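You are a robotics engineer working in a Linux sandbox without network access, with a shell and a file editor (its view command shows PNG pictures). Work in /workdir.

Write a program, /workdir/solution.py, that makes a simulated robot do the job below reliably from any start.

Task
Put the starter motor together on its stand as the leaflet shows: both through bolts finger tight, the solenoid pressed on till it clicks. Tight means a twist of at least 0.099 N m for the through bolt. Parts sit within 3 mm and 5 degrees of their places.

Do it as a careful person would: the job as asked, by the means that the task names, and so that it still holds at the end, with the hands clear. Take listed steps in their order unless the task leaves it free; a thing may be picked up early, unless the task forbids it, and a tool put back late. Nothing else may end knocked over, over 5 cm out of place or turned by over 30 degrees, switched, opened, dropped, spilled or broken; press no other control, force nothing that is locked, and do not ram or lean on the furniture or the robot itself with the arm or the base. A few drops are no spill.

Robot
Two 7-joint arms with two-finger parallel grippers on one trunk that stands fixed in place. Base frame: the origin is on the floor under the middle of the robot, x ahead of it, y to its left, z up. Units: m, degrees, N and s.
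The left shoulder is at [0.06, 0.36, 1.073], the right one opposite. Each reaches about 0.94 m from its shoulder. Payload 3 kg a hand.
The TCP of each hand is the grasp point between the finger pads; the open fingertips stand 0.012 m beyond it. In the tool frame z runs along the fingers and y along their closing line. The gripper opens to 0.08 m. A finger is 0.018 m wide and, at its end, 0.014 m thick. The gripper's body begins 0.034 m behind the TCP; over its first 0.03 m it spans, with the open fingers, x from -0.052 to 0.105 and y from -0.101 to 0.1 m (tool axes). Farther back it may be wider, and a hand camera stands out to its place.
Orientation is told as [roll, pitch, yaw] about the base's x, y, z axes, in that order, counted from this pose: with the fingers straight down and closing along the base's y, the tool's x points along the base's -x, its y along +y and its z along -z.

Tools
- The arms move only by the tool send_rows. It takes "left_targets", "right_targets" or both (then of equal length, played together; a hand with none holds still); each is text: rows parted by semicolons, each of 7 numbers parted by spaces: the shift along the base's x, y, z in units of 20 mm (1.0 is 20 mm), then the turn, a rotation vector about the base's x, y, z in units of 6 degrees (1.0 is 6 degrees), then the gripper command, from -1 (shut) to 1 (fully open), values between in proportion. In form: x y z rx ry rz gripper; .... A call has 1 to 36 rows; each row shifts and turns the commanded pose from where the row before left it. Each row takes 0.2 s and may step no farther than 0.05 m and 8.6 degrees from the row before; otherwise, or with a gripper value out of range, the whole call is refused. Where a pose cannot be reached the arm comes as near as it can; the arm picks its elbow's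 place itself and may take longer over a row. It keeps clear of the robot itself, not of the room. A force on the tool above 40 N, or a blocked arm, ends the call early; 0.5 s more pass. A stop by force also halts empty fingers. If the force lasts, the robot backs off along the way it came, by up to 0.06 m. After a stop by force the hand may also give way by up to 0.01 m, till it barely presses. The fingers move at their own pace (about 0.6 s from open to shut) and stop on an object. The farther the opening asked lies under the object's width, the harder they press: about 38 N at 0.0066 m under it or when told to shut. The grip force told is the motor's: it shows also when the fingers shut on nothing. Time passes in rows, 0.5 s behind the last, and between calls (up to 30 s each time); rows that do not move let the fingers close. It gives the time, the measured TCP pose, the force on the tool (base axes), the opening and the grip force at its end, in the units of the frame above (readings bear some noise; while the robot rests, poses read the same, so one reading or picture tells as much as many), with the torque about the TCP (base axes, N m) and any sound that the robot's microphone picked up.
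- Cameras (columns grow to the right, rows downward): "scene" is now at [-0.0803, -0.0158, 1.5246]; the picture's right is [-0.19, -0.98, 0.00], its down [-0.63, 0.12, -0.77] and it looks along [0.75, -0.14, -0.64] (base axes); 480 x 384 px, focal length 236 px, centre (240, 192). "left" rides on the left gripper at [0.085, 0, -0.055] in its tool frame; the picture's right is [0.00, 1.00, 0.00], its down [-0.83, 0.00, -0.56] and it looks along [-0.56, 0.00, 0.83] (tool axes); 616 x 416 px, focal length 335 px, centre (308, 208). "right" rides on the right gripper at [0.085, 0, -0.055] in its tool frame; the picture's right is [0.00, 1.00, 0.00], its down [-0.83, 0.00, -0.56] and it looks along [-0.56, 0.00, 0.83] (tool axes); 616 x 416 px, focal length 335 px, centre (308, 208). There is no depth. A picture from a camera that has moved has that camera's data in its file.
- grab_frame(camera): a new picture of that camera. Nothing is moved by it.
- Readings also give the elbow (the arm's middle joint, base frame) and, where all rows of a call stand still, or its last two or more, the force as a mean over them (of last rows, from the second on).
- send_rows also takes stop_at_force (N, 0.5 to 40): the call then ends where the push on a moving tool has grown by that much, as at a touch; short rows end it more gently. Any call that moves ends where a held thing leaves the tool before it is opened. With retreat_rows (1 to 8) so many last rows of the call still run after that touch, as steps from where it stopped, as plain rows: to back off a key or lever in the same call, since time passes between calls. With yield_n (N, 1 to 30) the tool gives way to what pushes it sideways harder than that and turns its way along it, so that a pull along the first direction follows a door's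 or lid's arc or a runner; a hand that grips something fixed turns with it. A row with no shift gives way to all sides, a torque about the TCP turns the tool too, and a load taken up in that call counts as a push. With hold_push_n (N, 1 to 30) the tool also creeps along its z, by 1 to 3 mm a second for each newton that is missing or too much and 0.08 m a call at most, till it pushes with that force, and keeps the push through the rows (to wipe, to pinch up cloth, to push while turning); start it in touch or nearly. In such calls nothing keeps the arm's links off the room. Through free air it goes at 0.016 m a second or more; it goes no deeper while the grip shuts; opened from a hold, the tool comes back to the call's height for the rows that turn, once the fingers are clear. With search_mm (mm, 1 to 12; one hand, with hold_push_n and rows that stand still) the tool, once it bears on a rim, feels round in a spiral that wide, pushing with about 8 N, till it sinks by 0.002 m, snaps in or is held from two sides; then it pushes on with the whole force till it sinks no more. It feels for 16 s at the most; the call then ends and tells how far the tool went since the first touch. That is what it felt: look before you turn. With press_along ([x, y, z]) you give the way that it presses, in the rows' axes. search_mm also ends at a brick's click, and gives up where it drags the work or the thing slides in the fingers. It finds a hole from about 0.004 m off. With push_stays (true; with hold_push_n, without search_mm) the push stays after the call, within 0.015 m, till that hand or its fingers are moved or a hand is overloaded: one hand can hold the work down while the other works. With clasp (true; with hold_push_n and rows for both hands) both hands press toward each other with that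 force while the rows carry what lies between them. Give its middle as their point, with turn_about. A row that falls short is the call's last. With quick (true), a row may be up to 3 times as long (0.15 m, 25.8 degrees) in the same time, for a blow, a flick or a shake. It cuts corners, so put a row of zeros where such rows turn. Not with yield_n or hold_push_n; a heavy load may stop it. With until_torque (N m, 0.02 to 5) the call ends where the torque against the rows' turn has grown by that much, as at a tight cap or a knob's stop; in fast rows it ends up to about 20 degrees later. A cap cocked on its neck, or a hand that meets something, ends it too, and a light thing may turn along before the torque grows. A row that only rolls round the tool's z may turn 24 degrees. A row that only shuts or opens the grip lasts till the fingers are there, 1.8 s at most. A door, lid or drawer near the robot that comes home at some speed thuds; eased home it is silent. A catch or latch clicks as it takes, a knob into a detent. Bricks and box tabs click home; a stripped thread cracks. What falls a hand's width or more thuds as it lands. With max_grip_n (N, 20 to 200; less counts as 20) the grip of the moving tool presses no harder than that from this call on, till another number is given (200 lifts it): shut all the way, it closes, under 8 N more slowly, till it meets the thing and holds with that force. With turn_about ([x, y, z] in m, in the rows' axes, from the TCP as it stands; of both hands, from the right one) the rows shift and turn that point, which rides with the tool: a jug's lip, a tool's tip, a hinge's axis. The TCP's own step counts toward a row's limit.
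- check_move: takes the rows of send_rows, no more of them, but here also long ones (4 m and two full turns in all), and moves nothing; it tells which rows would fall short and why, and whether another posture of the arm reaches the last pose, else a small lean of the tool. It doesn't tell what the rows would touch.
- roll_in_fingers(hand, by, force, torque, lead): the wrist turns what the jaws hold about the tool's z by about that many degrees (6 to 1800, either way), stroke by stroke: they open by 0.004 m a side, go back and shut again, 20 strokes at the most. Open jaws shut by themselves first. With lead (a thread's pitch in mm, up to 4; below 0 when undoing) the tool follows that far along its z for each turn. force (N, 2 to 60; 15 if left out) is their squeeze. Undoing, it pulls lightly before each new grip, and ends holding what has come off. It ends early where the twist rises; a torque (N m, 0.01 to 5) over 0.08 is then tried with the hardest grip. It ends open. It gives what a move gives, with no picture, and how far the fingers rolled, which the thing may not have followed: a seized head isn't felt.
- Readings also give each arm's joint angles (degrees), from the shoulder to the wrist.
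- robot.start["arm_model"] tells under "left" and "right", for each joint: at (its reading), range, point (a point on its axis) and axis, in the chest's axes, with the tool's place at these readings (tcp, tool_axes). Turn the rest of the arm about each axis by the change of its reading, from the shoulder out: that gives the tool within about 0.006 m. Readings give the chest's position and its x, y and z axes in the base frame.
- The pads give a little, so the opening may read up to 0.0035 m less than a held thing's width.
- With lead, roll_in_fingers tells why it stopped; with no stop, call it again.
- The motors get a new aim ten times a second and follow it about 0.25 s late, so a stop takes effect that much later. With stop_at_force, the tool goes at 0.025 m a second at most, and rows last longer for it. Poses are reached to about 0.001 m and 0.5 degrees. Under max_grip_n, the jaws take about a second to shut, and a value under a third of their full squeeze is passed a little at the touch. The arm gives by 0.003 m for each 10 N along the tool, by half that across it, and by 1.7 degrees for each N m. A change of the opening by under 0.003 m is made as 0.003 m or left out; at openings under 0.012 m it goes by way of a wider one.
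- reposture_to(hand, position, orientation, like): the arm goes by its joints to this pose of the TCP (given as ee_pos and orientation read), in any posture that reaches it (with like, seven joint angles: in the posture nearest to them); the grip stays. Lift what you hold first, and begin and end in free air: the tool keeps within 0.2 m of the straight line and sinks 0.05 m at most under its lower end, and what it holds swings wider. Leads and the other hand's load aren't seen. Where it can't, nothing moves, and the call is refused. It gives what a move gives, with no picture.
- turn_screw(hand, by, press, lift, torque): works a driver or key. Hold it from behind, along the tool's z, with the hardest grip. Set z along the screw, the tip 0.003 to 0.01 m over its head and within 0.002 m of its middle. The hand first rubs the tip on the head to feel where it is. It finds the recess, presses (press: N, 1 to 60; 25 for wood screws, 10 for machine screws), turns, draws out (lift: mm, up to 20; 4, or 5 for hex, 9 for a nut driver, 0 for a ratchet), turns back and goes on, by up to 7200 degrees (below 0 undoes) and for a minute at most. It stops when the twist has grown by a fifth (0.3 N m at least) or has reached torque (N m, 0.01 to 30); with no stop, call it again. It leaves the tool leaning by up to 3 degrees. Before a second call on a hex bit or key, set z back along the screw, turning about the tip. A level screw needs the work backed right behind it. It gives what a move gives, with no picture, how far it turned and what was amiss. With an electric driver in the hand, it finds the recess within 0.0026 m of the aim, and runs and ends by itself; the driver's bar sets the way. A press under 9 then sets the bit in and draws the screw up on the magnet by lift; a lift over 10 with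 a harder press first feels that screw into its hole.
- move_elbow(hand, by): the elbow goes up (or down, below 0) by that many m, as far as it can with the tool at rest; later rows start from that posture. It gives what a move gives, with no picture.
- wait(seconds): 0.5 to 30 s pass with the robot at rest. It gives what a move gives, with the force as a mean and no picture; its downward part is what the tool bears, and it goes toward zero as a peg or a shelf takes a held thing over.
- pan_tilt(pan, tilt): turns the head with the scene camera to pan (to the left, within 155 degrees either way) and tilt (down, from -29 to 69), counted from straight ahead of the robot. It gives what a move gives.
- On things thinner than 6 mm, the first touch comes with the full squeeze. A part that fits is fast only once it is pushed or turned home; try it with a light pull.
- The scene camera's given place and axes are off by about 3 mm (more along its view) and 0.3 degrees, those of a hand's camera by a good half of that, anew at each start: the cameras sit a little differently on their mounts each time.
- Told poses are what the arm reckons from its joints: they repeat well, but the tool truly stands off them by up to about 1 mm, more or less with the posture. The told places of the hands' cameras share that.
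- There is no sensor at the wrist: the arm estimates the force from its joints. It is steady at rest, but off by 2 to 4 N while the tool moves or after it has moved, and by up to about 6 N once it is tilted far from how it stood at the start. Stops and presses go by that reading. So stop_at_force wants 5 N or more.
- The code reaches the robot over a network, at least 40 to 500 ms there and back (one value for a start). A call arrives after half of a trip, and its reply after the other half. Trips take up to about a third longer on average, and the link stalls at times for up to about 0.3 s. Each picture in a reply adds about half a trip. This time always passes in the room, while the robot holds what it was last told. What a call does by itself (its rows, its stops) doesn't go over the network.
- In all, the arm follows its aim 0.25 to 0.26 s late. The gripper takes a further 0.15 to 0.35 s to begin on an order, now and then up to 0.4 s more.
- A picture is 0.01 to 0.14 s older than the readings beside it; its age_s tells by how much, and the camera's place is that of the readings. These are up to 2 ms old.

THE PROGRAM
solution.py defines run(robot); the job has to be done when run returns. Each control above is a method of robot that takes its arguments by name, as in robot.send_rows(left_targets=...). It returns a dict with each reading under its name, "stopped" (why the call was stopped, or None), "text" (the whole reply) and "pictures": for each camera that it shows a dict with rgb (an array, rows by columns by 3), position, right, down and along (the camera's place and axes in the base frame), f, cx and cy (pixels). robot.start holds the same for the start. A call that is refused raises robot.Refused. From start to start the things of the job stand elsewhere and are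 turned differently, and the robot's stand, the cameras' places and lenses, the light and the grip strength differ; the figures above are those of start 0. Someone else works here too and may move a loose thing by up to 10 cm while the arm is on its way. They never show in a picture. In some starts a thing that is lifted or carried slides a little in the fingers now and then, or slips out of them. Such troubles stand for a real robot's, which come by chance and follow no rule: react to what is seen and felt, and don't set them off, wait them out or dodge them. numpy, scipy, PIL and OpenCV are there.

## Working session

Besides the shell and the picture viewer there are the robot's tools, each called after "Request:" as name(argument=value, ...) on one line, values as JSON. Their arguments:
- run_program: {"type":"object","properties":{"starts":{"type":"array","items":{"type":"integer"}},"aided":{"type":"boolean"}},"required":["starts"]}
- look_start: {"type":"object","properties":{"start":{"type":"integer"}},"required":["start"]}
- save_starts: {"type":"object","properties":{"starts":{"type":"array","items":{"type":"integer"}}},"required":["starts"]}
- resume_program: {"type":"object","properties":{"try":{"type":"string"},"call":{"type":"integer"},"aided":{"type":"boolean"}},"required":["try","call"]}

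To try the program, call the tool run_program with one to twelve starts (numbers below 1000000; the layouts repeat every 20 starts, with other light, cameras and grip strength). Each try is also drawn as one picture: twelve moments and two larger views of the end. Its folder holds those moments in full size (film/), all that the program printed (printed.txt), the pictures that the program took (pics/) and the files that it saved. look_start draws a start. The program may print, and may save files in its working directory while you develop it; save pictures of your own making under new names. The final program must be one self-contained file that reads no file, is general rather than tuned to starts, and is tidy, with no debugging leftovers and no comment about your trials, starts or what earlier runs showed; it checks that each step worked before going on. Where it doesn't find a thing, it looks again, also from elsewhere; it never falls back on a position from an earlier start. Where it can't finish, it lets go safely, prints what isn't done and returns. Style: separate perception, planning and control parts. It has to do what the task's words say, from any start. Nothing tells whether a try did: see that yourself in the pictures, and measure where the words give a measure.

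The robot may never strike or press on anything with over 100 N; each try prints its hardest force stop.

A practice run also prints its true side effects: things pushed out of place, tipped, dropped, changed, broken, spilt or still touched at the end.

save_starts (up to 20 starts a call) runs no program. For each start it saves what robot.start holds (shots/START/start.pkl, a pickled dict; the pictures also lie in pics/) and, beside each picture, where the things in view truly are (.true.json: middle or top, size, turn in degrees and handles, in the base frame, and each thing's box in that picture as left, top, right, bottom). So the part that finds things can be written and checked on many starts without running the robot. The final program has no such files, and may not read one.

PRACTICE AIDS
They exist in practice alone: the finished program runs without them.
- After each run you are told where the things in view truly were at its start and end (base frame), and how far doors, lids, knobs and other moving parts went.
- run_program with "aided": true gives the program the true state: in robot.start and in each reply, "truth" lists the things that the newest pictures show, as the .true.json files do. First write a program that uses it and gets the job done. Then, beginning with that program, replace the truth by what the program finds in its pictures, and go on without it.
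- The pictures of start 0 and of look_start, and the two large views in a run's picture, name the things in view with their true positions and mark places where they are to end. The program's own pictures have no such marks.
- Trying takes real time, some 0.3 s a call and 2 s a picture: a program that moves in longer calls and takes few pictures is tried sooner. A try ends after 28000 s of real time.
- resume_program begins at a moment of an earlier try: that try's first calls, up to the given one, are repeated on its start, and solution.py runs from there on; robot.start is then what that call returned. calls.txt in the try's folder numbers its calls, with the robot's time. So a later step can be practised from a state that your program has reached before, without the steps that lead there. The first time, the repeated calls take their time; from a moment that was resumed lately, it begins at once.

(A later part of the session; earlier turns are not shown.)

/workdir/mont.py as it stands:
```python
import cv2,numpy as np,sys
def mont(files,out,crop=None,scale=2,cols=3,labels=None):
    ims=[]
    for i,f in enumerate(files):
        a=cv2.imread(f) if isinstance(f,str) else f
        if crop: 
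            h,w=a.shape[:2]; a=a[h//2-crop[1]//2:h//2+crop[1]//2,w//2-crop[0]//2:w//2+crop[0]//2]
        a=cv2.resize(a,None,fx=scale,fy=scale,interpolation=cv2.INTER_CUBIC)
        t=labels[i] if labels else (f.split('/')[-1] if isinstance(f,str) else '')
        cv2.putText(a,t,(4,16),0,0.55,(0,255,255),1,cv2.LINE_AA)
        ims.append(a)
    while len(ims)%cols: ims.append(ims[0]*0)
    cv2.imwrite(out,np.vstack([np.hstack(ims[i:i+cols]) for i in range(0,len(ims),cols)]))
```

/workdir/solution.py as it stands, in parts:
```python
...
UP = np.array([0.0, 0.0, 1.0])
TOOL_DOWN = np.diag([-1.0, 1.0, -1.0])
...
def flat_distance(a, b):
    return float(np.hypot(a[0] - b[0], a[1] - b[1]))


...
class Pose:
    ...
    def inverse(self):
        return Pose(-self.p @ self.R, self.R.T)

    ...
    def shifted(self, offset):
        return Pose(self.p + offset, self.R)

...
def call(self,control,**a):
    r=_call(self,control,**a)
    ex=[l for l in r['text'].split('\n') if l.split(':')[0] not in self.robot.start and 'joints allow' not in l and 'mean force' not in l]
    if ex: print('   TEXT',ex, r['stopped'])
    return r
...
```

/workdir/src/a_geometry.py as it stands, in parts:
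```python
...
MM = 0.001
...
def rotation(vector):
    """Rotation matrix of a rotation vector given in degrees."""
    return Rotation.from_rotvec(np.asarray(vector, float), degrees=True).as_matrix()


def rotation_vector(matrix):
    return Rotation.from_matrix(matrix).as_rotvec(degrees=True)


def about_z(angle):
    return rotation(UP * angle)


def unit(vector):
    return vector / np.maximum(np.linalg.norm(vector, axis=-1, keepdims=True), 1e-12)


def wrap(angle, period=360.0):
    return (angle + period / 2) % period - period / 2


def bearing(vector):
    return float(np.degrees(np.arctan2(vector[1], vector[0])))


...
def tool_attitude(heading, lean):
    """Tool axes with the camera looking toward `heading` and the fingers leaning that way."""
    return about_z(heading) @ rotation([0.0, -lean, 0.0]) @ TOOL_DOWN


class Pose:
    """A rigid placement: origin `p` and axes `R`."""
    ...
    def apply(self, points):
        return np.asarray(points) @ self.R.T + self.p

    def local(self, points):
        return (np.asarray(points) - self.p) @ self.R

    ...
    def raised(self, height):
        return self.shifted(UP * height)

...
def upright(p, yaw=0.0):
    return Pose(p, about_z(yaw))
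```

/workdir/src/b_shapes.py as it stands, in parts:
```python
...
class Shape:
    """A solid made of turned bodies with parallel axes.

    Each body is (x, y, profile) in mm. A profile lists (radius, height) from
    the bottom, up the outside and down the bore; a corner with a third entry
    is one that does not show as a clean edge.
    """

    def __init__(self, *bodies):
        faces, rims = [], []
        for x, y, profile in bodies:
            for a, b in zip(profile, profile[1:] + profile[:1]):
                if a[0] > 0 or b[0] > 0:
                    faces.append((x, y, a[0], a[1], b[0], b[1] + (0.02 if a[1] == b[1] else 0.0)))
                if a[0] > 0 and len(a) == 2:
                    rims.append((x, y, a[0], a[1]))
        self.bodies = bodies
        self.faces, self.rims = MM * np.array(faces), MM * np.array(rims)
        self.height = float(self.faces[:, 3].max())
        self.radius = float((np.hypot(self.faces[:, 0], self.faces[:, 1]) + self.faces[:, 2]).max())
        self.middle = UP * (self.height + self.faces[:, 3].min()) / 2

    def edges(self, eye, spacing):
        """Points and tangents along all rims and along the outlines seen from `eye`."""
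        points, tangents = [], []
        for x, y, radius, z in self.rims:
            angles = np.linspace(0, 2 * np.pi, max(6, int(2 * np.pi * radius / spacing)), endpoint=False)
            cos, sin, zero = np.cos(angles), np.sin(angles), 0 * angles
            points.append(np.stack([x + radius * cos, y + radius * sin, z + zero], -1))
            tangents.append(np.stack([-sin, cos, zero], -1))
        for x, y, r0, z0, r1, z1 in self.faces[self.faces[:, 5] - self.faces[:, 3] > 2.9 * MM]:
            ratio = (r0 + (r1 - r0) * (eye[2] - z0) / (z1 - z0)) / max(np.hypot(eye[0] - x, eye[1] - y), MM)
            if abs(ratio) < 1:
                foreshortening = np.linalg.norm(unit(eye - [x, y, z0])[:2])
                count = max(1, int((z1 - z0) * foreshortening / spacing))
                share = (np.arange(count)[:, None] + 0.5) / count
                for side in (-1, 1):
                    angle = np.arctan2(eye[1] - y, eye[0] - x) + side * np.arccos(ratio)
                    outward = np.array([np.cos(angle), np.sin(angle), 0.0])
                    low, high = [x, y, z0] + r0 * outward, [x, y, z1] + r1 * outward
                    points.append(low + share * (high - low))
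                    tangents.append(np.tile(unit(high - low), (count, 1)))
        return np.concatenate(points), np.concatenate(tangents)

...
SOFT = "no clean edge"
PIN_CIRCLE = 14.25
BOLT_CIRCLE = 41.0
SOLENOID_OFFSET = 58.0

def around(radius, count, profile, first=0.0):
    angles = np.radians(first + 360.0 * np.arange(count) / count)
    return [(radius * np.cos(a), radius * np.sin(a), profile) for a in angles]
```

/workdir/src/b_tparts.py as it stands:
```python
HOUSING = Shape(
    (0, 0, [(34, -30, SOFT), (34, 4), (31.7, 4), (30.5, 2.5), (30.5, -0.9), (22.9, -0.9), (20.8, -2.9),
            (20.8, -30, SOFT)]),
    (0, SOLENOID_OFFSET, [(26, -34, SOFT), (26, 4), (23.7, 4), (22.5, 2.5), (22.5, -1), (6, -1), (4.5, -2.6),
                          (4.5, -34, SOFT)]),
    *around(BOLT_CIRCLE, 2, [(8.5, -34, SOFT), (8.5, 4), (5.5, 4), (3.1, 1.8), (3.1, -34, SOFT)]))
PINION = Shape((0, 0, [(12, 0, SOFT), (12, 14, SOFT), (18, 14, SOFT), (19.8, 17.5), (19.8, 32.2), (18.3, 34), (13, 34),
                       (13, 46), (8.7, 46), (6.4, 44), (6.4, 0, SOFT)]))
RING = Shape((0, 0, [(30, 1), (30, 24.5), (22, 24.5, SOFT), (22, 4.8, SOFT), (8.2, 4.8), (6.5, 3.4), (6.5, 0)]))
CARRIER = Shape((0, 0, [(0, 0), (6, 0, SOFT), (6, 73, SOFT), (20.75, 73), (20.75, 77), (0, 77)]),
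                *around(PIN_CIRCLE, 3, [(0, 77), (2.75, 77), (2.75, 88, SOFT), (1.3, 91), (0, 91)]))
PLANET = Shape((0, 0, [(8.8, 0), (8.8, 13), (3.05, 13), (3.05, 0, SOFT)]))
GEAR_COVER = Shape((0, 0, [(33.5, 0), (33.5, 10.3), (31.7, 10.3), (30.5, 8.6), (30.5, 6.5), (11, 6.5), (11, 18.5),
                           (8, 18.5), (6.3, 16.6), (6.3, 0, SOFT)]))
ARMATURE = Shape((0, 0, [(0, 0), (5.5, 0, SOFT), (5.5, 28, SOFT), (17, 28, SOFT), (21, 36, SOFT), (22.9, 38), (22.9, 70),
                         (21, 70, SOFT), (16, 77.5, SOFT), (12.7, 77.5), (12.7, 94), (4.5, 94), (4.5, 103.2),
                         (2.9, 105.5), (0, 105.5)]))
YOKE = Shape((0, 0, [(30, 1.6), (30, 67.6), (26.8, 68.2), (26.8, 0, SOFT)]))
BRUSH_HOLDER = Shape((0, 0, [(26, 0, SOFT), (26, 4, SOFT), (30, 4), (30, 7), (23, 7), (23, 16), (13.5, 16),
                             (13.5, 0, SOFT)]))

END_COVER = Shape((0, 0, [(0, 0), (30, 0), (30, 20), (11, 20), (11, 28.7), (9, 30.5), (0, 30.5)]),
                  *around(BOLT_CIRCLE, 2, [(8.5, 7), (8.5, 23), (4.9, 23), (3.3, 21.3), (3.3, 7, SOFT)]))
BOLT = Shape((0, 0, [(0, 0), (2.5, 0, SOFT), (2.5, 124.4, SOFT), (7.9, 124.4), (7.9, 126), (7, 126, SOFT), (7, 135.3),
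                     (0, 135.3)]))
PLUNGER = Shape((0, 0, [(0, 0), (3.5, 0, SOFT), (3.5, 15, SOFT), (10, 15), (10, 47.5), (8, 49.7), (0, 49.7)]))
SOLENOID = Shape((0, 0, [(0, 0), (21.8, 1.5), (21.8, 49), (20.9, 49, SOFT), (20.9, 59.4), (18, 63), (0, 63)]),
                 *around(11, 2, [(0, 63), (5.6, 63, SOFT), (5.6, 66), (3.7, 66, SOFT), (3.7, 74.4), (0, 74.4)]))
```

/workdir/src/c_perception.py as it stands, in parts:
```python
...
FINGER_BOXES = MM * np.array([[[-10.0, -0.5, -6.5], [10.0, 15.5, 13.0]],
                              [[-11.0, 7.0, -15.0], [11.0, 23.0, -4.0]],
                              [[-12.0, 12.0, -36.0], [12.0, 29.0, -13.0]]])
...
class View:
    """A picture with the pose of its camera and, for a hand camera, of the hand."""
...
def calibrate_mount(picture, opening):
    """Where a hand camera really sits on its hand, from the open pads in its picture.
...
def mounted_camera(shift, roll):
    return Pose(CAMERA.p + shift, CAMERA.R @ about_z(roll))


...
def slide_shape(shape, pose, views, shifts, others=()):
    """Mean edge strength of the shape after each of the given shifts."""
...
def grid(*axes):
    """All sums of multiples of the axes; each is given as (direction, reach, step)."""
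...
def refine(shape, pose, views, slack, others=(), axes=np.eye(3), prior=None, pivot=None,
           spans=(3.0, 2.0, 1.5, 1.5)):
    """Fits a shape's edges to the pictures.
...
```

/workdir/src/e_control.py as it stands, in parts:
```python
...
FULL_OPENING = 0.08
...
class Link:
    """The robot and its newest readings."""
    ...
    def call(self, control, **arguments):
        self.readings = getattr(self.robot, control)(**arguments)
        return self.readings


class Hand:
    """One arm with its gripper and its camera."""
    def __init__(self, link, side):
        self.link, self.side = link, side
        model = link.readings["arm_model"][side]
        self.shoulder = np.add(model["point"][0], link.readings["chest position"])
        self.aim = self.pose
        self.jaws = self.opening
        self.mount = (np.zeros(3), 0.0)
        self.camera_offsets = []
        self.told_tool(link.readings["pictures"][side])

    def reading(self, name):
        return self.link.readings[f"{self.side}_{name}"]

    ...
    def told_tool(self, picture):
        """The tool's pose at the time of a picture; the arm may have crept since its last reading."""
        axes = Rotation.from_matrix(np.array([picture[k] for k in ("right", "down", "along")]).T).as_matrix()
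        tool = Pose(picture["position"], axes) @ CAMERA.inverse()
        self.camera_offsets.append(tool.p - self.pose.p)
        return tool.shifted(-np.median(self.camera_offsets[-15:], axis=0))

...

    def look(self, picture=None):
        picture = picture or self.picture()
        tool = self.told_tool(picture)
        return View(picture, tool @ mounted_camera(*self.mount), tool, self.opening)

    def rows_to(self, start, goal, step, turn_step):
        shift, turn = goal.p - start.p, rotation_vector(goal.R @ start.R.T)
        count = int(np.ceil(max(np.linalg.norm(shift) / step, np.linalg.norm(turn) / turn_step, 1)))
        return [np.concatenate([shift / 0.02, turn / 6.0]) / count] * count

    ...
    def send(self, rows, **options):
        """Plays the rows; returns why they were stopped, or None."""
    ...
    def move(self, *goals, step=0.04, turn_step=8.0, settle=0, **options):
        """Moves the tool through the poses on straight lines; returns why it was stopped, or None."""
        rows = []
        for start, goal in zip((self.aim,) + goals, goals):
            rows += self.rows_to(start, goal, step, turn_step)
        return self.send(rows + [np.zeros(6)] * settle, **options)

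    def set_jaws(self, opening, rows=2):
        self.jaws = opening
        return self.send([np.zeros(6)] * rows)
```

View /workdir/v/a.png

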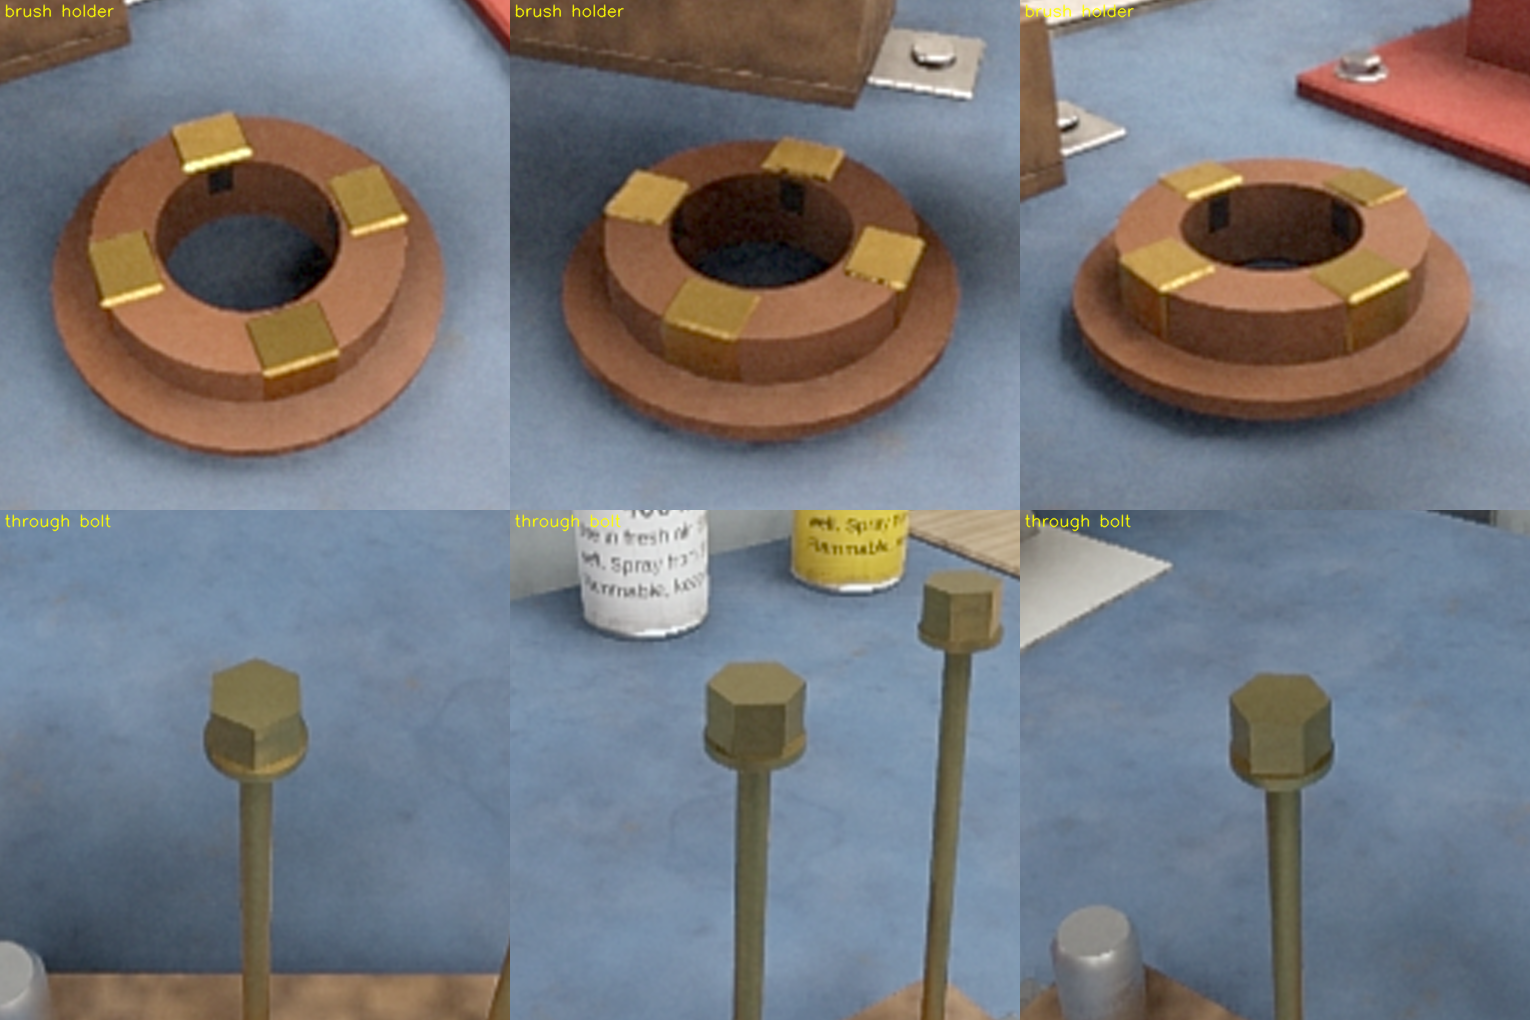

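```bash
cd /workdir; python3 - <<'E'
s=open('src/b_shapes.py').read()
s=s.replace('''    is one that does not show as a clean edge.
    """

    def __init__(self, *bodies):''','''    is one that does not show as a clean edge. `lines` are further straight
    edges, each given by its two ends.
    """

    def __init__(self, *bodies, lines=()):''')
s=s.replace('''        self.bodies = bodies
''','''        self.bodies, self.lines = bodies, MM * np.reshape(lines, (-1, 2, 3))
''')
s=s.replace('''        for x, y, r0, z0, r1, z1 in self.faces[self''','''        for start, end in self.lines:
            count = max(2, int(np.linalg.norm(end - start) / spacing))
            points.append(start + (np.arange(count)[:, None] + 0.5) / count * (end - start))
            tangents.append(np.tile(unit(end - start), (count, 1)))
        for x, y, r0, z0, r1, z1 in self.faces[self''')
open('src/b_shapes.py','w').write(s)
s=open('src/b_tparts.py').read()
s=s.replace('''                             (13.5, 0, SOFT)]))

END''','''                             (13.5, 0, SOFT)]),
                     lines=[np.array([[14.5, side, 16.3], [22.0, side, 16.3]]) @ about_z(angle)
                            for angle in (0, 90, 180, 270) for side in (-5.0, 5.0)])

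END''')
s+='''

@dataclass(eq=False)
class Part:
    """One piece of the motor: how it is gripped, where it belongs and where it is.

    `width` is what the jaws close on and `tips` the height on the part of the
    fingers' lowest point. `seat` is the place of its foot in the frame of its
    `base`, and `entry` the height over that place at which it first meets
    anything. A part that the fingers cannot follow into its bore is let go
    `short` of its seat. `symmetry` is the turn after which it looks the same;
    0 for a round part.
    """
    name: str
    shape: Shape
    width: float = 0.0
    tips: float = 0.0
    base: "Part" = None
    seat: tuple = (0.0, 0.0, 0.0)
    entry: float = 0.0
    short: float = 0.0
    symmetry: float = 0.0
    rack: float = 0.0
    pose: Pose = None
    installed: bool = False


def leaflet():
    """The housing and the parts that go on it, in the leaflet's order."""
    def part(name, shape, base, width, tips, seat, entry, short=0.0, rack=0.0, symmetry=0.0):
        return Part(name, shape, MM * width, MM * tips, base, MM * np.array(seat, float), MM * entry, MM * short,
                    symmetry, MM * rack)

    housing = Part("nose housing", HOUSING, symmetry=360.0, installed=True)
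    pinion = part("pinion drive", PINION, housing, 26, 39.5, (0, 0, -48), 52, short=14)
    ring = part("ring gear", RING, housing, 60, 11, (0, 0, -1), 5)
    carrier = part("planet carrier", CARRIER, ring, 41.5, 71.5, (0, 0, -68.2), 93, short=22.5, rack=30, symmetry=120)
    planets = [part("planet gear", PLANET, carrier, 17, 8, (x, y, 77), 16, short=9) for x, y, _ in around(PIN_CIRCLE, 3, ())]
    gear_cover = part("gear cover", GEAR_COVER, ring, 22, 11.3, (0, 0, 21), 5)
    armature = part("armature", ARMATURE, gear_cover, 25.4, 79.5, (0, 0, -12), 31, rack=30)
    yoke = part("field yoke", YOKE, gear_cover, 60, 54, (0, 0, 6.5), 88)
    brushes = part("brush holder", BRUSH_HOLDER, yoke, 46, 8.5, (0, 0, 64), 24, symmetry=90)
    end_cover = part("end cover", END_COVER, brushes, 22, 21.5, (0, 0, 7), 18, symmetry=180)
    bolts = [part("through bolt", BOLT, end_cover, 13, 127, (x, 0, -101.4), 125, rack=15) for x in (BOLT_CIRCLE, -BOLT_CIRCLE)]
    plunger = part("solenoid plunger", PLUNGER, housing, 20, 34, (0, SOLENOID_OFFSET, -16), 21, rack=15)
    solenoid = part("solenoid", SOLENOID, housing, 42, 42, (0, SOLENOID_OFFSET, -1), 37, symmetry=180)
    return housing, [pinion, ring, carrier, *planets, gear_cover, armature, yoke, brushes, end_cover, *bolts,
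                     plunger, solenoid]
'''
open('src/b_tparts.py','w').write(s)
E
cat > src/d_planning.py <<'E'


# =============================================================================
# Planning
# =============================================================================

ARM_REACH = 0.712
WRIST_BACK, WRIST_OFFSET = 0.207, 0.088
JAW_MARGIN = 0.014
HOVER = 0.05

# Palm, camera, its bracket and wrist as boxes in the tool frame.
BODY_BOXES = MM * np.array([[[-24, -103, -60], [24, 103, -34]], [[-31, -103, -105], [31, 103, -60]],
                            [[72, -17, -80], [105, 17, -47]], [[24, -17, -85], [72, 17, -55]],
                            [[-50, -50, -210], [50, 50, -105]]])

# The stand's two plates in the housing's frame: middle, half sizes and top.
STAND_PLATES = MM * np.array([[0, 0, 69, 96, -76], [0, 16, 57, 80, -40]])
TABLE_UNDER_HOUSING = 0.087


def box_surface(low, high, spacing):
    axes = [np.linspace(a, b, max(2, int(np.ceil((b - a) / spacing)) + 1)) for a, b in zip(low, high)]
    points = np.stack(np.meshgrid(*axes), -1).reshape(-1, 3)
    return points[(np.isclose(points, low) | np.isclose(points, high)).sum(1) >= 1]


BODY_POINTS = np.concatenate([box_surface(*box, 0.018) for box in BODY_BOXES])
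FINGER_POINTS = np.concatenate([box_surface(*box, 0.009) for box in FINGER_BOXES])


def hand_points(opening):
    finger = FINGER_POINTS + [0.0, opening / 2, 0.0]
    return np.concatenate([BODY_POINTS, finger, finger * [1, -1, 1]])


def part_points(shape):
    angles = np.radians(np.arange(0, 360, 30))
    return np.concatenate([np.stack([x + r * np.cos(angles), y + r * np.sin(angles), z + 0 * angles], -1)
                           for x, y, r, z in shape.faces[:, :4]])


def stretch(shoulder, tool):
    """The distance from shoulder to wrist that a tool pose needs."""
    arm = tool.local(shoulder) + [0.0, 0.0, WRIST_BACK]
    return float(np.hypot(np.hypot(arm[0], arm[1]) - WRIST_OFFSET, arm[2]))


class Obstacles:
    """Everything on the bench as upright columns with a rounded box for a footprint."""

    def __init__(self):
        self.columns = []

    def add(self, centre, top, radius=0.0, half=(0.0, 0.0), yaw=0.0):
        self.columns.append((centre[0], centre[1], *half, np.radians(yaw), radius, top))

    def add_part(self, shape, pose):
        corners = shape.faces[:, :4]
        slant = np.sin(np.radians(pose.tilt))
        if slant > 0.2:
            for z in np.arange(0.0, shape.height + 0.005, 0.01):
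                centre = pose.apply([0.0, 0.0, z])
                self.add(centre, centre[2] + shape.radius, shape.radius)
            return
        for x, y, radius, z in corners:
            same = (corners[:, 0] == x) & (corners[:, 1] == y)
            if (same & (corners[:, 2] >= radius) & (corners[:, 3] >= z)).sum() == 1:
                centre = pose.apply([x, y, z])
                self.add(centre, centre[2] + radius * slant, radius)

    def gaps(self, points):
        """For each point and column: the distance beside the column and the height over it."""
        x, y, half_x, half_y, yaw, radius, top = np.array(self.columns).T
        dx, dy = points[:, :1] - x, points[:, 1:2] - y
        beside = np.hypot(np.maximum(np.abs(dx * np.cos(yaw) + dy * np.sin(yaw)) - half_x, 0),
                          np.maximum(np.abs(dy * np.cos(yaw) - dx * np.sin(yaw)) - half_y, 0)) - radius
        return beside, points[:, 2:] - top

    def clearance(self, points):
        beside, over = self.gaps(points[points[:, 2] < max(c[-1] for c in self.columns) + 0.03])
        return float(np.maximum(beside, over).min(initial=0.03))

    def lift_needed(self, points, margin):
        beside, over = self.gaps(points)
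        return float(np.where(beside < margin, margin - over, 0.0).max(initial=0.0))


def grip_pose(part, place, heading, lean):
    """The tool pose that grips the part when it stands at `place`."""
    tips_under_tcp = 0.012 * np.cos(np.radians(lean)) + 0.009 * abs(np.sin(np.radians(lean)))
    return Pose(place.apply([0.0, 0.0, part.tips + tips_under_tcp]), tool_attitude(heading, lean))


def seat_pose(part, housing):
    """Where the part belongs, going by where its base is now."""
    base = part.base.pose
    frame = upright(base.p, base.yaw if np.any(part.seat[:2]) else housing.pose.yaw)
    return upright(base.apply(about_z(frame.yaw - base.yaw) @ part.seat), housing.pose.yaw)


@dataclass
class Transfer:
    """Which hand takes a part, and how it stands at the two ends of the way."""
    hand: "Hand"
    lean: float
    pick_heading: float
    place_heading: float
    cost: float


def stance_cost(hand, tool, rise, points, obstacles):
    """How unfavourable a tool pose is, with the way down to it from `rise` above."""
    reach = max(stretch(hand.shoulder, tool.raised(height)) for height in (0.0, rise))
    swing = abs(wrap(tool_heading(tool) - bearing(tool.p - hand.shoulder)))
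    if reach > ARM_REACH or swing > 125:
        return np.inf
    room = obstacles.clearance(tool.apply(points))
    if room < 0.0:
        return np.inf
    return 0.12 * swing + 1000 * max(reach - 0.695, 0.0) + 6000 * max(0.008 - room, 0.0) + 300 * (0.03 - room)


def tool_heading(tool):
    return bearing([tool.R[1, 1], -tool.R[0, 1]])


def plan_transfers(part, seat, hands, obstacles, table):
    """All ways to bring the part to its seat, the best first."""
    headings = np.arange(-180.0, 180.0, 7.5)
    points = hand_points(min(part.width + JAW_MARGIN, FULL_OPENING))
    release = seat.raised(part.short)
    plans = []
    for hand in hands:
        for lean in (0.0, 6.0, 12.0, 17.0, 22.0, 26.0, 30.0, 34.0):
            picks = np.array([stance_cost(hand, grip_pose(part, part.pose, heading, lean), HOVER, points, obstacles)
                              for heading in headings])
            if not np.isfinite(picks.min()):
                continue
            turn = wrap(seat.yaw - part.pose.yaw, part.symmetry) if part.symmetry else 0.0
            rise = part.entry - part.short + 0.02
            places = np.array([stance_cost(hand, grip_pose(part, release, heading + turn, lean), rise, points, obstacles)
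                               for heading in headings])
            costs = picks[:, None] + places + lean
            if part.symmetry:
                costs[np.abs(wrap(headings[:, None] - headings, part.symmetry)) > 1.0] = np.inf
            pick, place = np.unravel_index(costs.argmin(), costs.shape)
            if np.isfinite(costs[pick, place]):
                plans.append(Transfer(hand, lean, headings[pick], headings[place] + turn, costs[pick, place]))
    return sorted(plans, key=lambda plan: plan.cost)


def between(start, goal, share):
    turn = rotation(share * rotation_vector(goal.R @ start.R.T))
    return Pose(start.p + share * (goal.p - start.p), turn @ start.R)


def plan_route(start, goal, shoulder, points, obstacles, margin=0.012):
    """Waypoints up, across and down that keep the given points of the hand clear of everything."""
    radial = bearing((start.p + goal.p) / 2 - shoulder)
    first, last = (wrap(tool_heading(pose) - radial) for pose in (start, goal))
    aligned = Pose(goal.p, about_z(first - last) @ goal.R)
    count = int(max(np.linalg.norm(goal.p - start.p) / 0.015, abs(last - first) / 6.0, 1.0)) + 1
    way = []
    for share in np.linspace(0.0, 1.0, count + 1):
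        pose = between(start, aligned, share)
        way.append(Pose(pose.p, about_z(share * (last - first)) @ pose.R))
    lifts = np.array([obstacles.lift_needed(pose.apply(points), margin) for pose in way])
    lifts = np.maximum(lifts, np.maximum(np.append(lifts[1:], 0.0), np.append(0.0, lifts[:-1])))
    heights = np.array([pose.p[2] for pose in way]) + lifts
    heights = np.minimum(np.maximum.accumulate(heights), np.maximum.accumulate(heights[::-1])[::-1])
    return [pose.raised(height - pose.p[2]) for pose, height in zip(way, heights)] + [goal]
E
cat > t2.py <<'E'
exec(open('dev.py').read())
import json,time
class H:
    def __init__(s,side): s.side=side; s.shoulder=np.array([.06,.36 if side=='left' else -.36,1.073])
hands=[H('left'),H('right')]
def things(k):
    out={}
    for kk in (k,k+20,k+40):
      for c in('scene','left','right'):
        for t in json.load(open(f'shots/{kk}/pics/000_{c}.true.json'))['things']: out[(t['name'],round(t['centre'][0],2),round(t['centre'][1],2))]=t
    return list(out.values())
for k in map(int,sys.argv[1:]):
    T=things(k); housing,parts=leaflet(); housing.pose=upright([.77,-.12,.827],180)
    for p in parts:
        c=[t for t in T if t['name']==p.name]
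        if not c:
            print('missing',p.name); c=[dict(centre=[.86,-.305],foot_top_z=[.745],yaw=-90)] if 'plunger' in p.name else [dict(centre=[.6,-.1],foot_top_z=[.74],yaw=-90)]
        else: T.remove(c[0])
        t=c[0]; p.pose=upright([*t['centre'][:2],t['foot_top_z'][0]],t['yaw']+90)
    racks=[(p.pose.p.copy(),p.rack) for p in parts if p.rack]
    for p in parts:
        ob=Obstacles()
        for x,y,hx,hy,top in STAND_PLATES: c=housing.pose.apply([x,y,top]); ob.add(c,c[2],0,(hx,hy),housing.pose.yaw)
        for c,h in racks: ob.add(c,c[2]+h,.035)
        for q in [housing]+parts:
            if q is not p: ob.add_part(q.shape,q.pose)
        seat=seat_pose(p,housing); t0=time.time()
        pl=plan_transfers(p,seat,hands,ob,.74)
        print(k,p.name,[(a.hand.side[0],a.lean,float(a.pick_heading),round(float(a.place_heading)),round(a.cost)) for a in pl[:3]],'%.2f'%(time.time()-t0))
        p.pose=seat
E
python3 t2.py 0 1
```

```text
0 pinion drive [('r', 0.0, 37.5, 15, 55), ('r', 6.0, 37.5, 15, 61), ('r', 12.0, 37.5, 15, 68)] 0.63
0 ring gear [('r', 0.0, 37.5, 15, 26), ('r', 6.0, 37.5, 15, 33), ('r', 12.0, 37.5, 15, 40)] 0.61
0 planet carrier [] 0.08
0 planet gear [('r', 0.0, 7.5, 22, 59), ('r', 6.0, 7.5, 22, 66), ('r', 12.0, 15.0, 22, 72)] 0.62
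0 planet gear [('r', 0.0, 7.5, 15, 57), ('r', 6.0, 7.5, 15, 64), ('r', 12.0, 15.0, 15, 70)] 0.55
0 planet gear [('r', 0.0, 22.5, 22, 56), ('r', 6.0, 22.5, 22, 62), ('r', 12.0, 22.5, 22, 69)] 0.60
0 gear cover [('l', 26.0, -15.0, -38, 43), ('l', 22.0, -15.0, -38, 43), ('l', 30.0, -15.0, -38, 47)] 0.26
0 armature [('l', 26.0, -15.0, -38, 26), ('l', 22.0, -15.0, -38, 29), ('l', 30.0, -15.0, -38, 30)] 0.09
0 field yoke [('r', 0.0, -30.0, 15, 10), ('r', 6.0, -30.0, 15, 16), ('r', 12.0, -30.0, 15, 23)] 0.35
0 brush holder [('r', 12.0, 52.5, -10, 58), ('r', 6.0, 52.5, -10, 60), ('r', 17.0, 52.5, -10, 65)] 0.45
0 end cover [('r', 0.0, 0.0, -2, 9), ('r', 6.0, -7.5, -10, 15), ('r', 12.0, -7.5, -10, 23)] 0.30
0 through bolt [('r', 6.0, 0.0, 22, 40), ('r', 12.0, 0.0, 22, 46), ('r', 17.0, 0.0, 22, 51)] 0.19
0 through bolt [('r', 12.0, -7.5, 15, 42), ('r', 17.0, -7.5, 8, 47), ('r', 22.0, -7.5, 15, 51)] 0.15
0 solenoid plunger [('r', 12.0, 7.5, 75, 30), ('r', 17.0, 0.0, 75, 35), ('r', 22.0, 0.0, 75, 40)] 0.34
0 solenoid [('r', 12.0, -60.0, 95, 35), ('r', 17.0, -60.0, 95, 39), ('r', 22.0, -67.5, 88, 43)] 0.46
1 pinion drive [('r', 0.0, 30.0, 15, 55), ('r', 6.0, 30.0, 15, 61), ('r', 12.0, 30.0, 15, 68)] 0.62
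1 ring gear [('r', 0.0, 37.5, 15, 26), ('r', 6.0, 37.5, 15, 33), ('r', 12.0, 37.5, 15, 40)] 0.64
1 planet carrier [] 0.08
1 planet gear [('r', 0.0, 45.0, 22, 116), ('r', 6.0, 45.0, 22, 123), ('r', 17.0, -15.0, 22, 125)] 0.45
1 planet gear [('r', 0.0, 82.5, 15, 67), ('r', 6.0, 82.5, 15, 78), ('r', 12.0, -75.0, 15, 87)] 0.57
1 planet gear [('r', 0.0, 15.0, 22, 57), ('r', 6.0, 22.5, 22, 63), ('r', 12.0, 22.5, 22, 69)] 0.60
1 gear cover [('l', 26.0, -15.0, -38, 43), ('l', 22.0, -15.0, -38, 43), ('l', 30.0, -15.0, -38, 47)] 0.31
1 armature [('l', 26.0, -15.0, -38, 26), ('l', 22.0, -15.0, -38, 29), ('l', 30.0, -15.0, -38, 30)] 0.08
1 field yoke [('r', 0.0, 7.5, 15, 8), ('r', 6.0, 7.5, 15, 14), ('r', 12.0, 30.0, 15, 21)] 0.35
1 brush holder [('l', 26.0, -30.0, -25, 72), ('l', 22.0, -37.5, -32, 75), ('l', 30.0, -30.0, -25, 76)] 0.35
1 end cover [('r', 0.0, 0.0, 17, 6), ('r', 6.0, 0.0, 17, 12), ('r', 12.0, 0.0, 17, 18)] 0.26
1 through bolt [('r', 6.0, 0.0, 22, 40), ('r', 12.0, 0.0, 22, 46), ('r', 17.0, 0.0, 22, 51)] 0.18
1 through bolt [('r', 12.0, -7.5, 15, 42), ('r', 17.0, -7.5, 8, 47), ('r', 22.0, -7.5, 15, 51)] 0.16
1 solenoid plunger [('r', 12.0, 7.5, 75, 30), ('r', 17.0, 0.0, 75, 35), ('r', 22.0, 0.0, 75, 40)] 0.34
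1 solenoid [('r', 12.0, 90.0, 77, 36), ('r', 17.0, 82.5, 70, 38), ('r', 22.0, 82.5, 70, 43)] 0.50
```

```bash
cd /workdir; python3 - <<'E'
s=open('src/b_shapes.py').read()
s=s.replace('SOLENOID_OFFSET = 58.0','SOLENOID_OFFSET = -58.0')
open('src/b_shapes.py','w').write(s)
s=open('src/d_planning.py').read()
s=s.replace('[0, 16, 57, 80, -40]','[0, -16, 57, 80, -40]')
s=s.replace("FINGER_POINTS = np.concatenate([box_surface(*box, 0.009) for box in FINGER_BOXES])","FINGER_POINTS = np.concatenate([box_surface(low + MM, high - MM, 0.009) for low, high in FINGER_BOXES])")
s=s.replace('''    def clearance(self, points):
        beside, over = self.gaps(points[points[:, 2] < max(c[-1] for c in self.columns) + 0.03])
        return float(np.maximum(beside, over).min(initial=0.03))
''','''    def clearances(self, points):
        """How near the points come to each column, up to 3 cm."""
        beside, over = self.gaps(points[points[:, 2] < max(c[-1] for c in self.columns) + 0.03])
        return np.maximum(beside, over).min(0, initial=0.03)
''')
s=s.replace('''    room = obstacles.clearance(tool.apply(points))
    if room < 0.0:
        return np.inf
    return 0.12 * swing + 1000 * max(reach - 0.695, 0.0) + 6000 * max(0.008 - room, 0.0) + 300 * (0.03 - room)
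''','''    room = obstacles.clearances(tool.apply(points))
    if room.min() < 0.0:
        return np.inf
    crowding = 4000 * np.maximum(0.008 - room, 0.0) + 150 * (0.03 - room)
    return 0.12 * swing + 1000 * max(reach - 0.695, 0.0) + crowding.sum()
''')
a=s.index('    count = int(max(np.linalg.norm(goal.p')
s=s[:a]+'''    count = int(max(np.linalg.norm(goal.p - start.p) / 0.035, abs(last - first) / 8.0)) + 1
    way = []
    for share in np.linspace(0.0, 1.0, 3 * count + 1):
        pose = between(start, aligned, share)
        way.append(Pose(pose.p, about_z(share * (last - first)) @ pose.R))
    heights = np.array([pose.p[2] + obstacles.lift_needed(pose.apply(points), margin) for pose in way])
    lifted = np.where(heights > [pose.p[2] for pose in way], heights, 0.0)
    heights = np.array([max(heights[i], lifted[max(i - 3, 0):i + 4].max()) for i in range(0, len(way), 3)])
    heights = np.minimum(np.maximum.accumulate(heights), np.maximum.accumulate(heights[::-1])[::-1])
    return [pose.raised(height - pose.p[2]) for pose, height in zip(way[::3], heights)] + [goal]
'''
s=s.replace("margin=0.012","margin=0.015")
open('src/d_planning.py','w').write(s)

s=open('src/e_control.py').read()
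s=s.replace('''        self.mount = (np.zeros(3), 0.0)
''','''        self.mounts = []
''')
s=s.replace('''    def look(self, picture=None):
        picture = picture or self.picture()
        tool = self.told_tool(picture)
        return View(picture, tool @ mounted_camera(*self.mount), tool, self.opening)
''','''    def look(self):
        picture = self.picture()
        tool = self.told_tool(picture)
        if self.opening > FULL_OPENING - 0.0005 and sum(misfit < 0.3 for *_, misfit in self.mounts) < 5:
            shift, roll, misfit = calibrate_mount(picture, self.opening)
            self.mounts.append((*shift, roll, misfit))
        mounts = np.array(self.mounts or [np.zeros(5)])
        mount = np.median(mounts[mounts[:, 4] <= max(0.3, mounts[:, 4].min())], axis=0)
        view = View(picture, tool @ mounted_camera(mount[:3], mount[3]), tool, self.opening)
        dev_view(self, view, picture)  #DEV
        return view
''')
s=s.replace('''        rows = []
        for start, goal in zip((self.aim,) + goals, goals):
            rows += self.rows_to(start, goal, step, turn_step)
        return self.send(rows + [np.zeros(6)] * settle, **options)

    def set_jaws(self, opening, rows=2):
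        self.jaws = opening
        return self.send([np.zeros(6)] * rows)
''','''        rows = []
        for start, goal in zip((self.aim,) + goals, goals):
            rows += self.rows_to(start, goal, step, turn_step)
        return self.send(rows + [np.zeros(6)] * settle, **options)

    def glide(self, *goals, settle=3, **options):
        """A move through free air, after which the aim is trimmed to where the tool has come to rest."""
        stopped = self.move(*goals, settle=settle, **options)
        miss = np.linalg.norm(self.pose.p - self.aim.p)
        dev_note("glide", self.side, dev_mm(self.pose.p - self.aim.p), rotation_vector(self.pose.R @ self.aim.R.T).round(1), stopped or "")  #DEV
        self.aim = between(self.aim, self.pose, 0.4 if miss < 2.5 * MM else 1.0)
        return stopped

    def feel(self, goal, force):
        """Moves slowly toward the goal; returns whether something was touched on the way."""
        return self.move(goal, step=0.004, stop_at_force=force) is not None

    def set_jaws(self, opening):
        self.jaws = min(opening, FULL_OPENING)
        return self.send([np.zeros(6)])
''')
s=s.replace('''        count = int(np.ceil(max(np.linalg.norm(shift) / step, np.linalg.norm(turn) / turn_step, 1)))
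''','''        count = int(np.ceil(max(np.linalg.norm(shift) / step, np.linalg.norm(turn) / turn_step, 1)))
''')
open('src/e_control.py','w').write(s)
E
cat >> src/c_perception.py <<'E'


def best_yaw(shape, pose, views, period, others=()):
    """The pose turned about its own axis to where its edges match best."""
    turned = [Pose(pose.p, pose.R @ about_z(angle)) for angle in np.arange(-period / 2, period / 2, 2.5)]
    return max(turned, key=lambda option: slide_shape(shape, option, views, np.zeros((1, 3)), others)[0])


def measure_standing(part, pose, views, reach, others=(), slack=(3.0, 3.0, 0.5, 0.0, 0.0, 5.0), any_yaw=False):
    """Fits a part that stands within `reach` of `pose`."""
    shifts = grid(([1, 0, 0], reach, 0.7 * MM), ([0, 1, 0], reach, 0.7 * MM))
    pose = pose.shifted(shifts[slide_shape(part.shape, pose, views, shifts, others).argmax()])
    if any_yaw and part.symmetry:
        pose = refine(part.shape, pose, views, np.array(slack), others, spans=(3.0, 2.0)).pose
        pose = best_yaw(part.shape, pose, views, part.symmetry, others)
    return refine(part.shape, pose, views, np.array(slack), others)


def measure_held(part, expected, view):
    """Fits a part between the fingers; `expected` is its pose in the tool frame."""
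    pose = view.tool @ expected
    closing = view.tool.R[:, 1]
    axes = np.stack([unit(np.cross(closing, UP)), closing, UP], -1)
    shifts = grid((axes[:, 0], 2 * MM, 0.5 * MM), (UP, 2 * MM, 0.25 * MM))
    start = pose.shifted(shifts[slide_shape(part.shape, pose, [view], shifts).argmax()])
    return refine(part.shape, start, [view], np.array([0.6, 0.5, 0.6, 0.5, 1.0, 2.0]), axes=axes, prior=pose,
                  pivot=pose.local(view.tool.p), spans=(4.0, 3.0, 2.0, 1.5, 1.5))
E
cat > src/f_job.py <<'E'


# =============================================================================
# The job
# =============================================================================

class Job:
    def __init__(self, robot):
        self.link = Link(robot)
        self.hands = [Hand(self.link, side) for side in ("left", "right")]
        self.housing, self.parts = leaflet()
        self.racks = []

    @property
    def table(self):
        return self.housing.pose.p[2] - TABLE_UNDER_HOUSING

    def known(self, without=None):
        return [part for part in (self.housing, *self.parts) if part.pose is not None and part is not without]

    def obstacles(self, without=None):
        obstacles = Obstacles()
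        obstacles.add((0.0, 0.0), self.table, half=(2.0, 2.0))
        for x, y, half_x, half_y, top in STAND_PLATES:
            centre = self.housing.pose.apply([x, y, top])
            obstacles.add(centre, centre[2], half=(half_x, half_y), yaw=self.housing.pose.yaw)
        for top in self.racks:
            obstacles.add(top, top[2], radius=0.035)
        for part in self.known(without):
            obstacles.add_part(part.shape, part.pose)
        return obstacles

    def blockers(self, part, view):
        """The placed shapes that may hide some of the part from the view."""
        eye = view.camera.p
        sight = part.pose.apply(part.shape.middle) - eye
        found = []
        for other in self.known(part):
            offset = other.pose.apply(other.shape.middle) - eye
            nearest = np.clip(offset @ sight / (sight @ sight), 0.0, 1.0) * sight
            if np.linalg.norm(offset - nearest) < sum(np.hypot(p.shape.radius, p.shape.height / 2) for p in (part, other)):
                found.append((other.shape, other.pose))
        return found

    def travel(self, hand, goal, part=None, held=None):
        points = hand_points(hand.opening)
        if part:
            points = np.concatenate([points, held.apply(part_points(part.shape))])
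        return hand.glide(*plan_route(hand.aim, goal, hand.shoulder, points, self.obstacles(part)))

    def park(self, hand):
        side = np.sign(hand.shoulder[1])
        rest = Pose([0.5, 0.42 * side, 1.05], TOOL_DOWN)
        if np.linalg.norm(hand.aim.p - rest.p) > 0.02:
            self.travel(hand, rest)

    def choose(self, part):
        seat = seat_pose(part, self.housing)
        plan = plan_transfers(part, seat, self.hands, self.obstacles(part), self.table)[0]
        dev_note("plan", plan.hand.side, plan.lean, plan.pick_heading, round(plan.place_heading), round(plan.cost))  #DEV
        return plan

    def pick(self, part, plan):
        hand = plan.hand
        hand.jaws = FULL_OPENING
        self.travel(hand, grip_pose(part, part.pose, plan.pick_heading, plan.lean).raised(HOVER))
        view = hand.look()
        tilt = 3.0 if part.shape is BOLT else 1.0 if part.rack else 0.0
        fit = measure_standing(part, part.pose, [view], 8 * MM, self.blockers(part, view),
                               (3.0, 3.0, 0.4, tilt, tilt, 5.0), any_yaw=True)
        dev_fit("hover", part, fit, view, part.pose)  #DEV
        part.pose = fit.pose
        grip = grip_pose(part, part.pose, plan.pick_heading, plan.lean)
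        hand.jaws = min(part.width + JAW_MARGIN, FULL_OPENING)
        hand.glide(grip.raised(0.025), settle=2)
        touched = hand.feel(grip, 8.0)
        hand.set_jaws(0.0)
        dev_note("grip", touched, dev_mm(hand.pose.p - grip.p), hand.opening, hand.reading("gripper_force"), hand.force)  #DEV
        held = hand.pose.inverse() @ part.pose
        hand.feel(hand.aim.shifted(part.pose.R[:, 2] * (part.rack + 0.006)), 15.0)
        return held

    def place(self, part, plan, held):
        hand = plan.hand
        seat = seat_pose(part, self.housing)
        above = seat.raised(max(part.entry + 0.02, part.short + 0.045))
        self.travel(hand, grip_pose(part, above, plan.place_heading, plan.lean), part, held)
        view = hand.look()
        fit = measure_held(part, held, view)
        dev_fit("held", part, fit, view, view.tool @ held)  #DEV
        part.pose, held = fit.pose, view.tool.inverse() @ fit.pose
        base = part.base
        fit = measure_standing(base, base.pose, [view], 3 * MM, self.blockers(base, view), (2.0, 2.0, 0.7, 0.2, 0.2, 2.0))
        dev_fit("base", base, fit, view, base.pose)  #DEV
        base.pose = fit.pose
        seat = seat_pose(part, self.housing)
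        turn = wrap(seat.yaw - part.pose.yaw, part.symmetry) if part.symmetry else 0.0
        seat = upright(seat.p, part.pose.yaw + turn)
        goal = seat.raised(part.short) @ held.inverse()
        hand.glide(goal.raised(part.entry - part.short + 0.004), step=0.015)
        touched = hand.feel(goal.raised(-0.006 * (part.short == 0)), 8.0)
        dev_note("down", touched, dev_mm(hand.pose.p - goal.p), hand.force, hand.opening)  #DEV
        view = hand.look()  #DEV
        dev_truth(self, part)  #DEV
        hand.set_jaws(hand.opening + 0.01)
        part.pose = seat
        hand.glide(hand.aim.raised(HOVER), step=0.02)
        view = hand.look()
        fit = measure_standing(part, seat, [view], 1 * MM, self.blockers(part, view), (1.0, 1.0, 2.0, 1.0, 1.0, 3.0))
        dev_fit("seated", part, fit, view, seat)  #DEV
        dev_truth(self, part)  #DEV
        part.pose, part.installed = fit.pose, True

    def install(self, part):
        dev_note("=====", part.name)  #DEV
        plan = self.choose(part)
        for hand in self.hands:
            if hand is not plan.hand:
                self.park(hand)
        held = self.pick(part, plan)
        self.place(part, plan, held)
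E
cat > src/z_dev.py <<'E'


import pickle, time, traceback
DEV = dict(log=[], n=0, truth={}, ims=[])
def dev_note(*a): print(*a)
def dev_mm(v): return (np.asarray(v) * 1e3).round(1)
def dev_view(hand, view, picture):
    DEV['log'].append(dict(side=hand.side, pic={k: v for k, v in picture.items() if k in ('rgb', 'f', 'cx', 'cy')}, tool=(view.tool.p, view.tool.R),
                           cam=(view.camera.p, view.camera.R), opening=view.opening, fits=[], truth=list(DEV.get('last', []))))
    view.index = len(DEV['log']) - 1
def dev_fit(tag, part, fit, view, before):
    c = part.shape.middle
    print('  fit', view.index, tag, part.name, 'moved', dev_mm(fit.pose.apply(c) - before.apply(c)), rotation_vector(fit.pose.R @ before.R.T).round(1),
          'sup %.2f/%d' % (fit.support, fit.points), 'at', dev_mm(fit.pose.p), 'yaw %.1f' % fit.pose.yaw)
    DEV['log'][view.index]['fits'].append(dict(tag=tag, name=part.name, pose=(fit.pose.p, fit.pose.R), before=(before.p, before.R), support=fit.support))
def dev_truth(job, part):
    r = job.link.call('wait', seconds=0.5)
    for t in r.get('truth', []):
        if t['name'] == part.name and flat_distance(t['centre'], (.77, -.13)) < .07: print('  TRUTH', t['name'], t['centre'], t['foot_top_z'], 'yaw', t['yaw'], 'tilt', t['tilt'])
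_call = Link.call
def _logged(self, control, **a):
    r = _call(self, control, **a)
    ex = [l for l in r['text'].split('\n') if l.split(':')[0] not in self.robot.start and 'joints allow' not in l and 'mean force' not in l and 'as much as was asked' not in l]
    if ex: print('   TEXT', ex)
    DEV['last'] = r.get('truth', [])
    return r
Link.call = _logged
def dev_survey(job):
    T = []
    def note(r):
        for t in r.get('truth', []):
            if not any(u['name'] == t['name'] and np.linalg.norm(np.subtract(u['centre'], t['centre'])) < .004 for u in T): T.append(t)
    note(job.link.robot.start)
    job.housing.pose = upright([.77, -.12, .827])
    for h, y in zip(job.hands, (0.12, -0.32)):
        h.jaws = FULL_OPENING
        h.glide(Pose([0.56, y, 1.02], TOOL_DOWN)); h.look(); note(job.link.call('wait', seconds=.5))
    for p in job.parts:
        c = [t for t in T if t['name'] == p.name]
        if not c: print('NO TRUTH', p.name); continue
        t = c[0]; T.remove(t)
        p.pose = upright([*t['centre'][:2], t['foot_top_z'][0]], t['yaw'] + 90)
        if p.shape is BOLT and t['centre'][0] > .83:
            s = np.sign(t['centre'][0] - .86); p.pose = Pose([.86, t['centre'][1], .745], rotation([0, 3 * s, 0]))
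        if p.rack: job.racks.append(np.array([*p.pose.p[:2], .745 + p.rack]))
    DEV['T0'] = T
def run(robot):
    job = Job(robot)
    try:
        dev_survey(job)
        for part in job.parts[:DEV_LAST]:
            job.install(part)
    except Exception:
        traceback.print_exc(); print(traceback.format_exc())
    pickle.dump(DEV['log'], open('log.pkl', 'wb'))
DEV_LAST = 11
E
cat > build.sh <<'E'
#!/bin/bash
cd /workdir
if [ "$1" = final ]; then cat src/[a-y]_*.py | grep -v '#DEV' > solution.py; else cat src/[a-z]_*.py > solution.py; fi
python3 -c "import ast;ast.parse(open('solution.py').read())"
E
chmod +x build.sh; ./build.sh; sed -i 's/,180)$/,0)/; s/upright(\[.77,-.12,.827\],180)/upright([.77,-.12,.827],0)/' t2.py; python3 t2.py 0 | cut -c1-120
```

```text
0 pinion drive [('r', 0.0, 37.5, 52, 48), ('r', 6.0, 37.5, 45, 49), ('r', 12.0, 37.5, 45, 55)] 0.63
0 ring gear [('r', 0.0, 37.5, 15, 26), ('r', 6.0, 37.5, 15, 32), ('r', 12.0, 37.5, 45, 38)] 0.64
0 planet carrier [('l', 26.0, -37.5, -38, 78), ('l', 30.0, -45.0, -45, 82), ('l', 22.0, -37.5, -38, 86)] 0.07
0 planet gear [('r', 0.0, 7.5, 8, 59), ('r', 6.0, 7.5, 8, 63), ('r', 12.0, 7.5, 15, 68)] 0.60
0 planet gear [('r', 0.0, 7.5, -52, 75), ('r', 6.0, 15.0, 128, 78), ('r', 17.0, 15.0, -38, 81)] 0.57
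0 planet gear [('r', 12.0, 22.5, 60, 83), ('r', 17.0, 22.5, 45, 84), ('r', 22.0, 22.5, 52, 88)] 0.59
0 gear cover [('l', 26.0, -15.0, -30, 57), ('l', 22.0, -15.0, -30, 58), ('l', 30.0, -15.0, -38, 61)] 0.26
0 armature [('l', 26.0, -15.0, -38, 26), ('l', 22.0, -15.0, -38, 29), ('l', 30.0, -15.0, -38, 30)] 0.09
0 field yoke [('r', 0.0, 0.0, 15, 14), ('r', 6.0, -30.0, 15, 20), ('r', 12.0, -30.0, 15, 27)] 0.35
0 brush holder [('r', 12.0, 52.5, -10, 63), ('r', 6.0, 45.0, -18, 66), ('r', 17.0, 52.5, -10, 69)] 0.45
0 end cover [('r', 0.0, 0.0, -2, 15), ('r', 6.0, -7.5, -10, 22), ('r', 12.0, -7.5, -10, 29)] 0.30
0 through bolt [('r', 12.0, 0.0, 0, 46), ('r', 17.0, 0.0, 0, 46), ('r', 22.0, 0.0, 0, 51)] 0.19
0 through bolt [('r', 6.0, -7.5, 0, 37), ('r', 12.0, -7.5, 0, 38), ('r', 17.0, -7.5, 0, 43)] 0.19
0 solenoid plunger [('r', 17.0, -7.5, 90, 51), ('r', 22.0, 0.0, 90, 53), ('r', 12.0, 0.0, 82, 58)] 0.35
0 solenoid [('r', 12.0, -67.5, 88, 51), ('r', 17.0, -67.5, 88, 51), ('r', 22.0, -60.0, 95, 53)] 0.44
```

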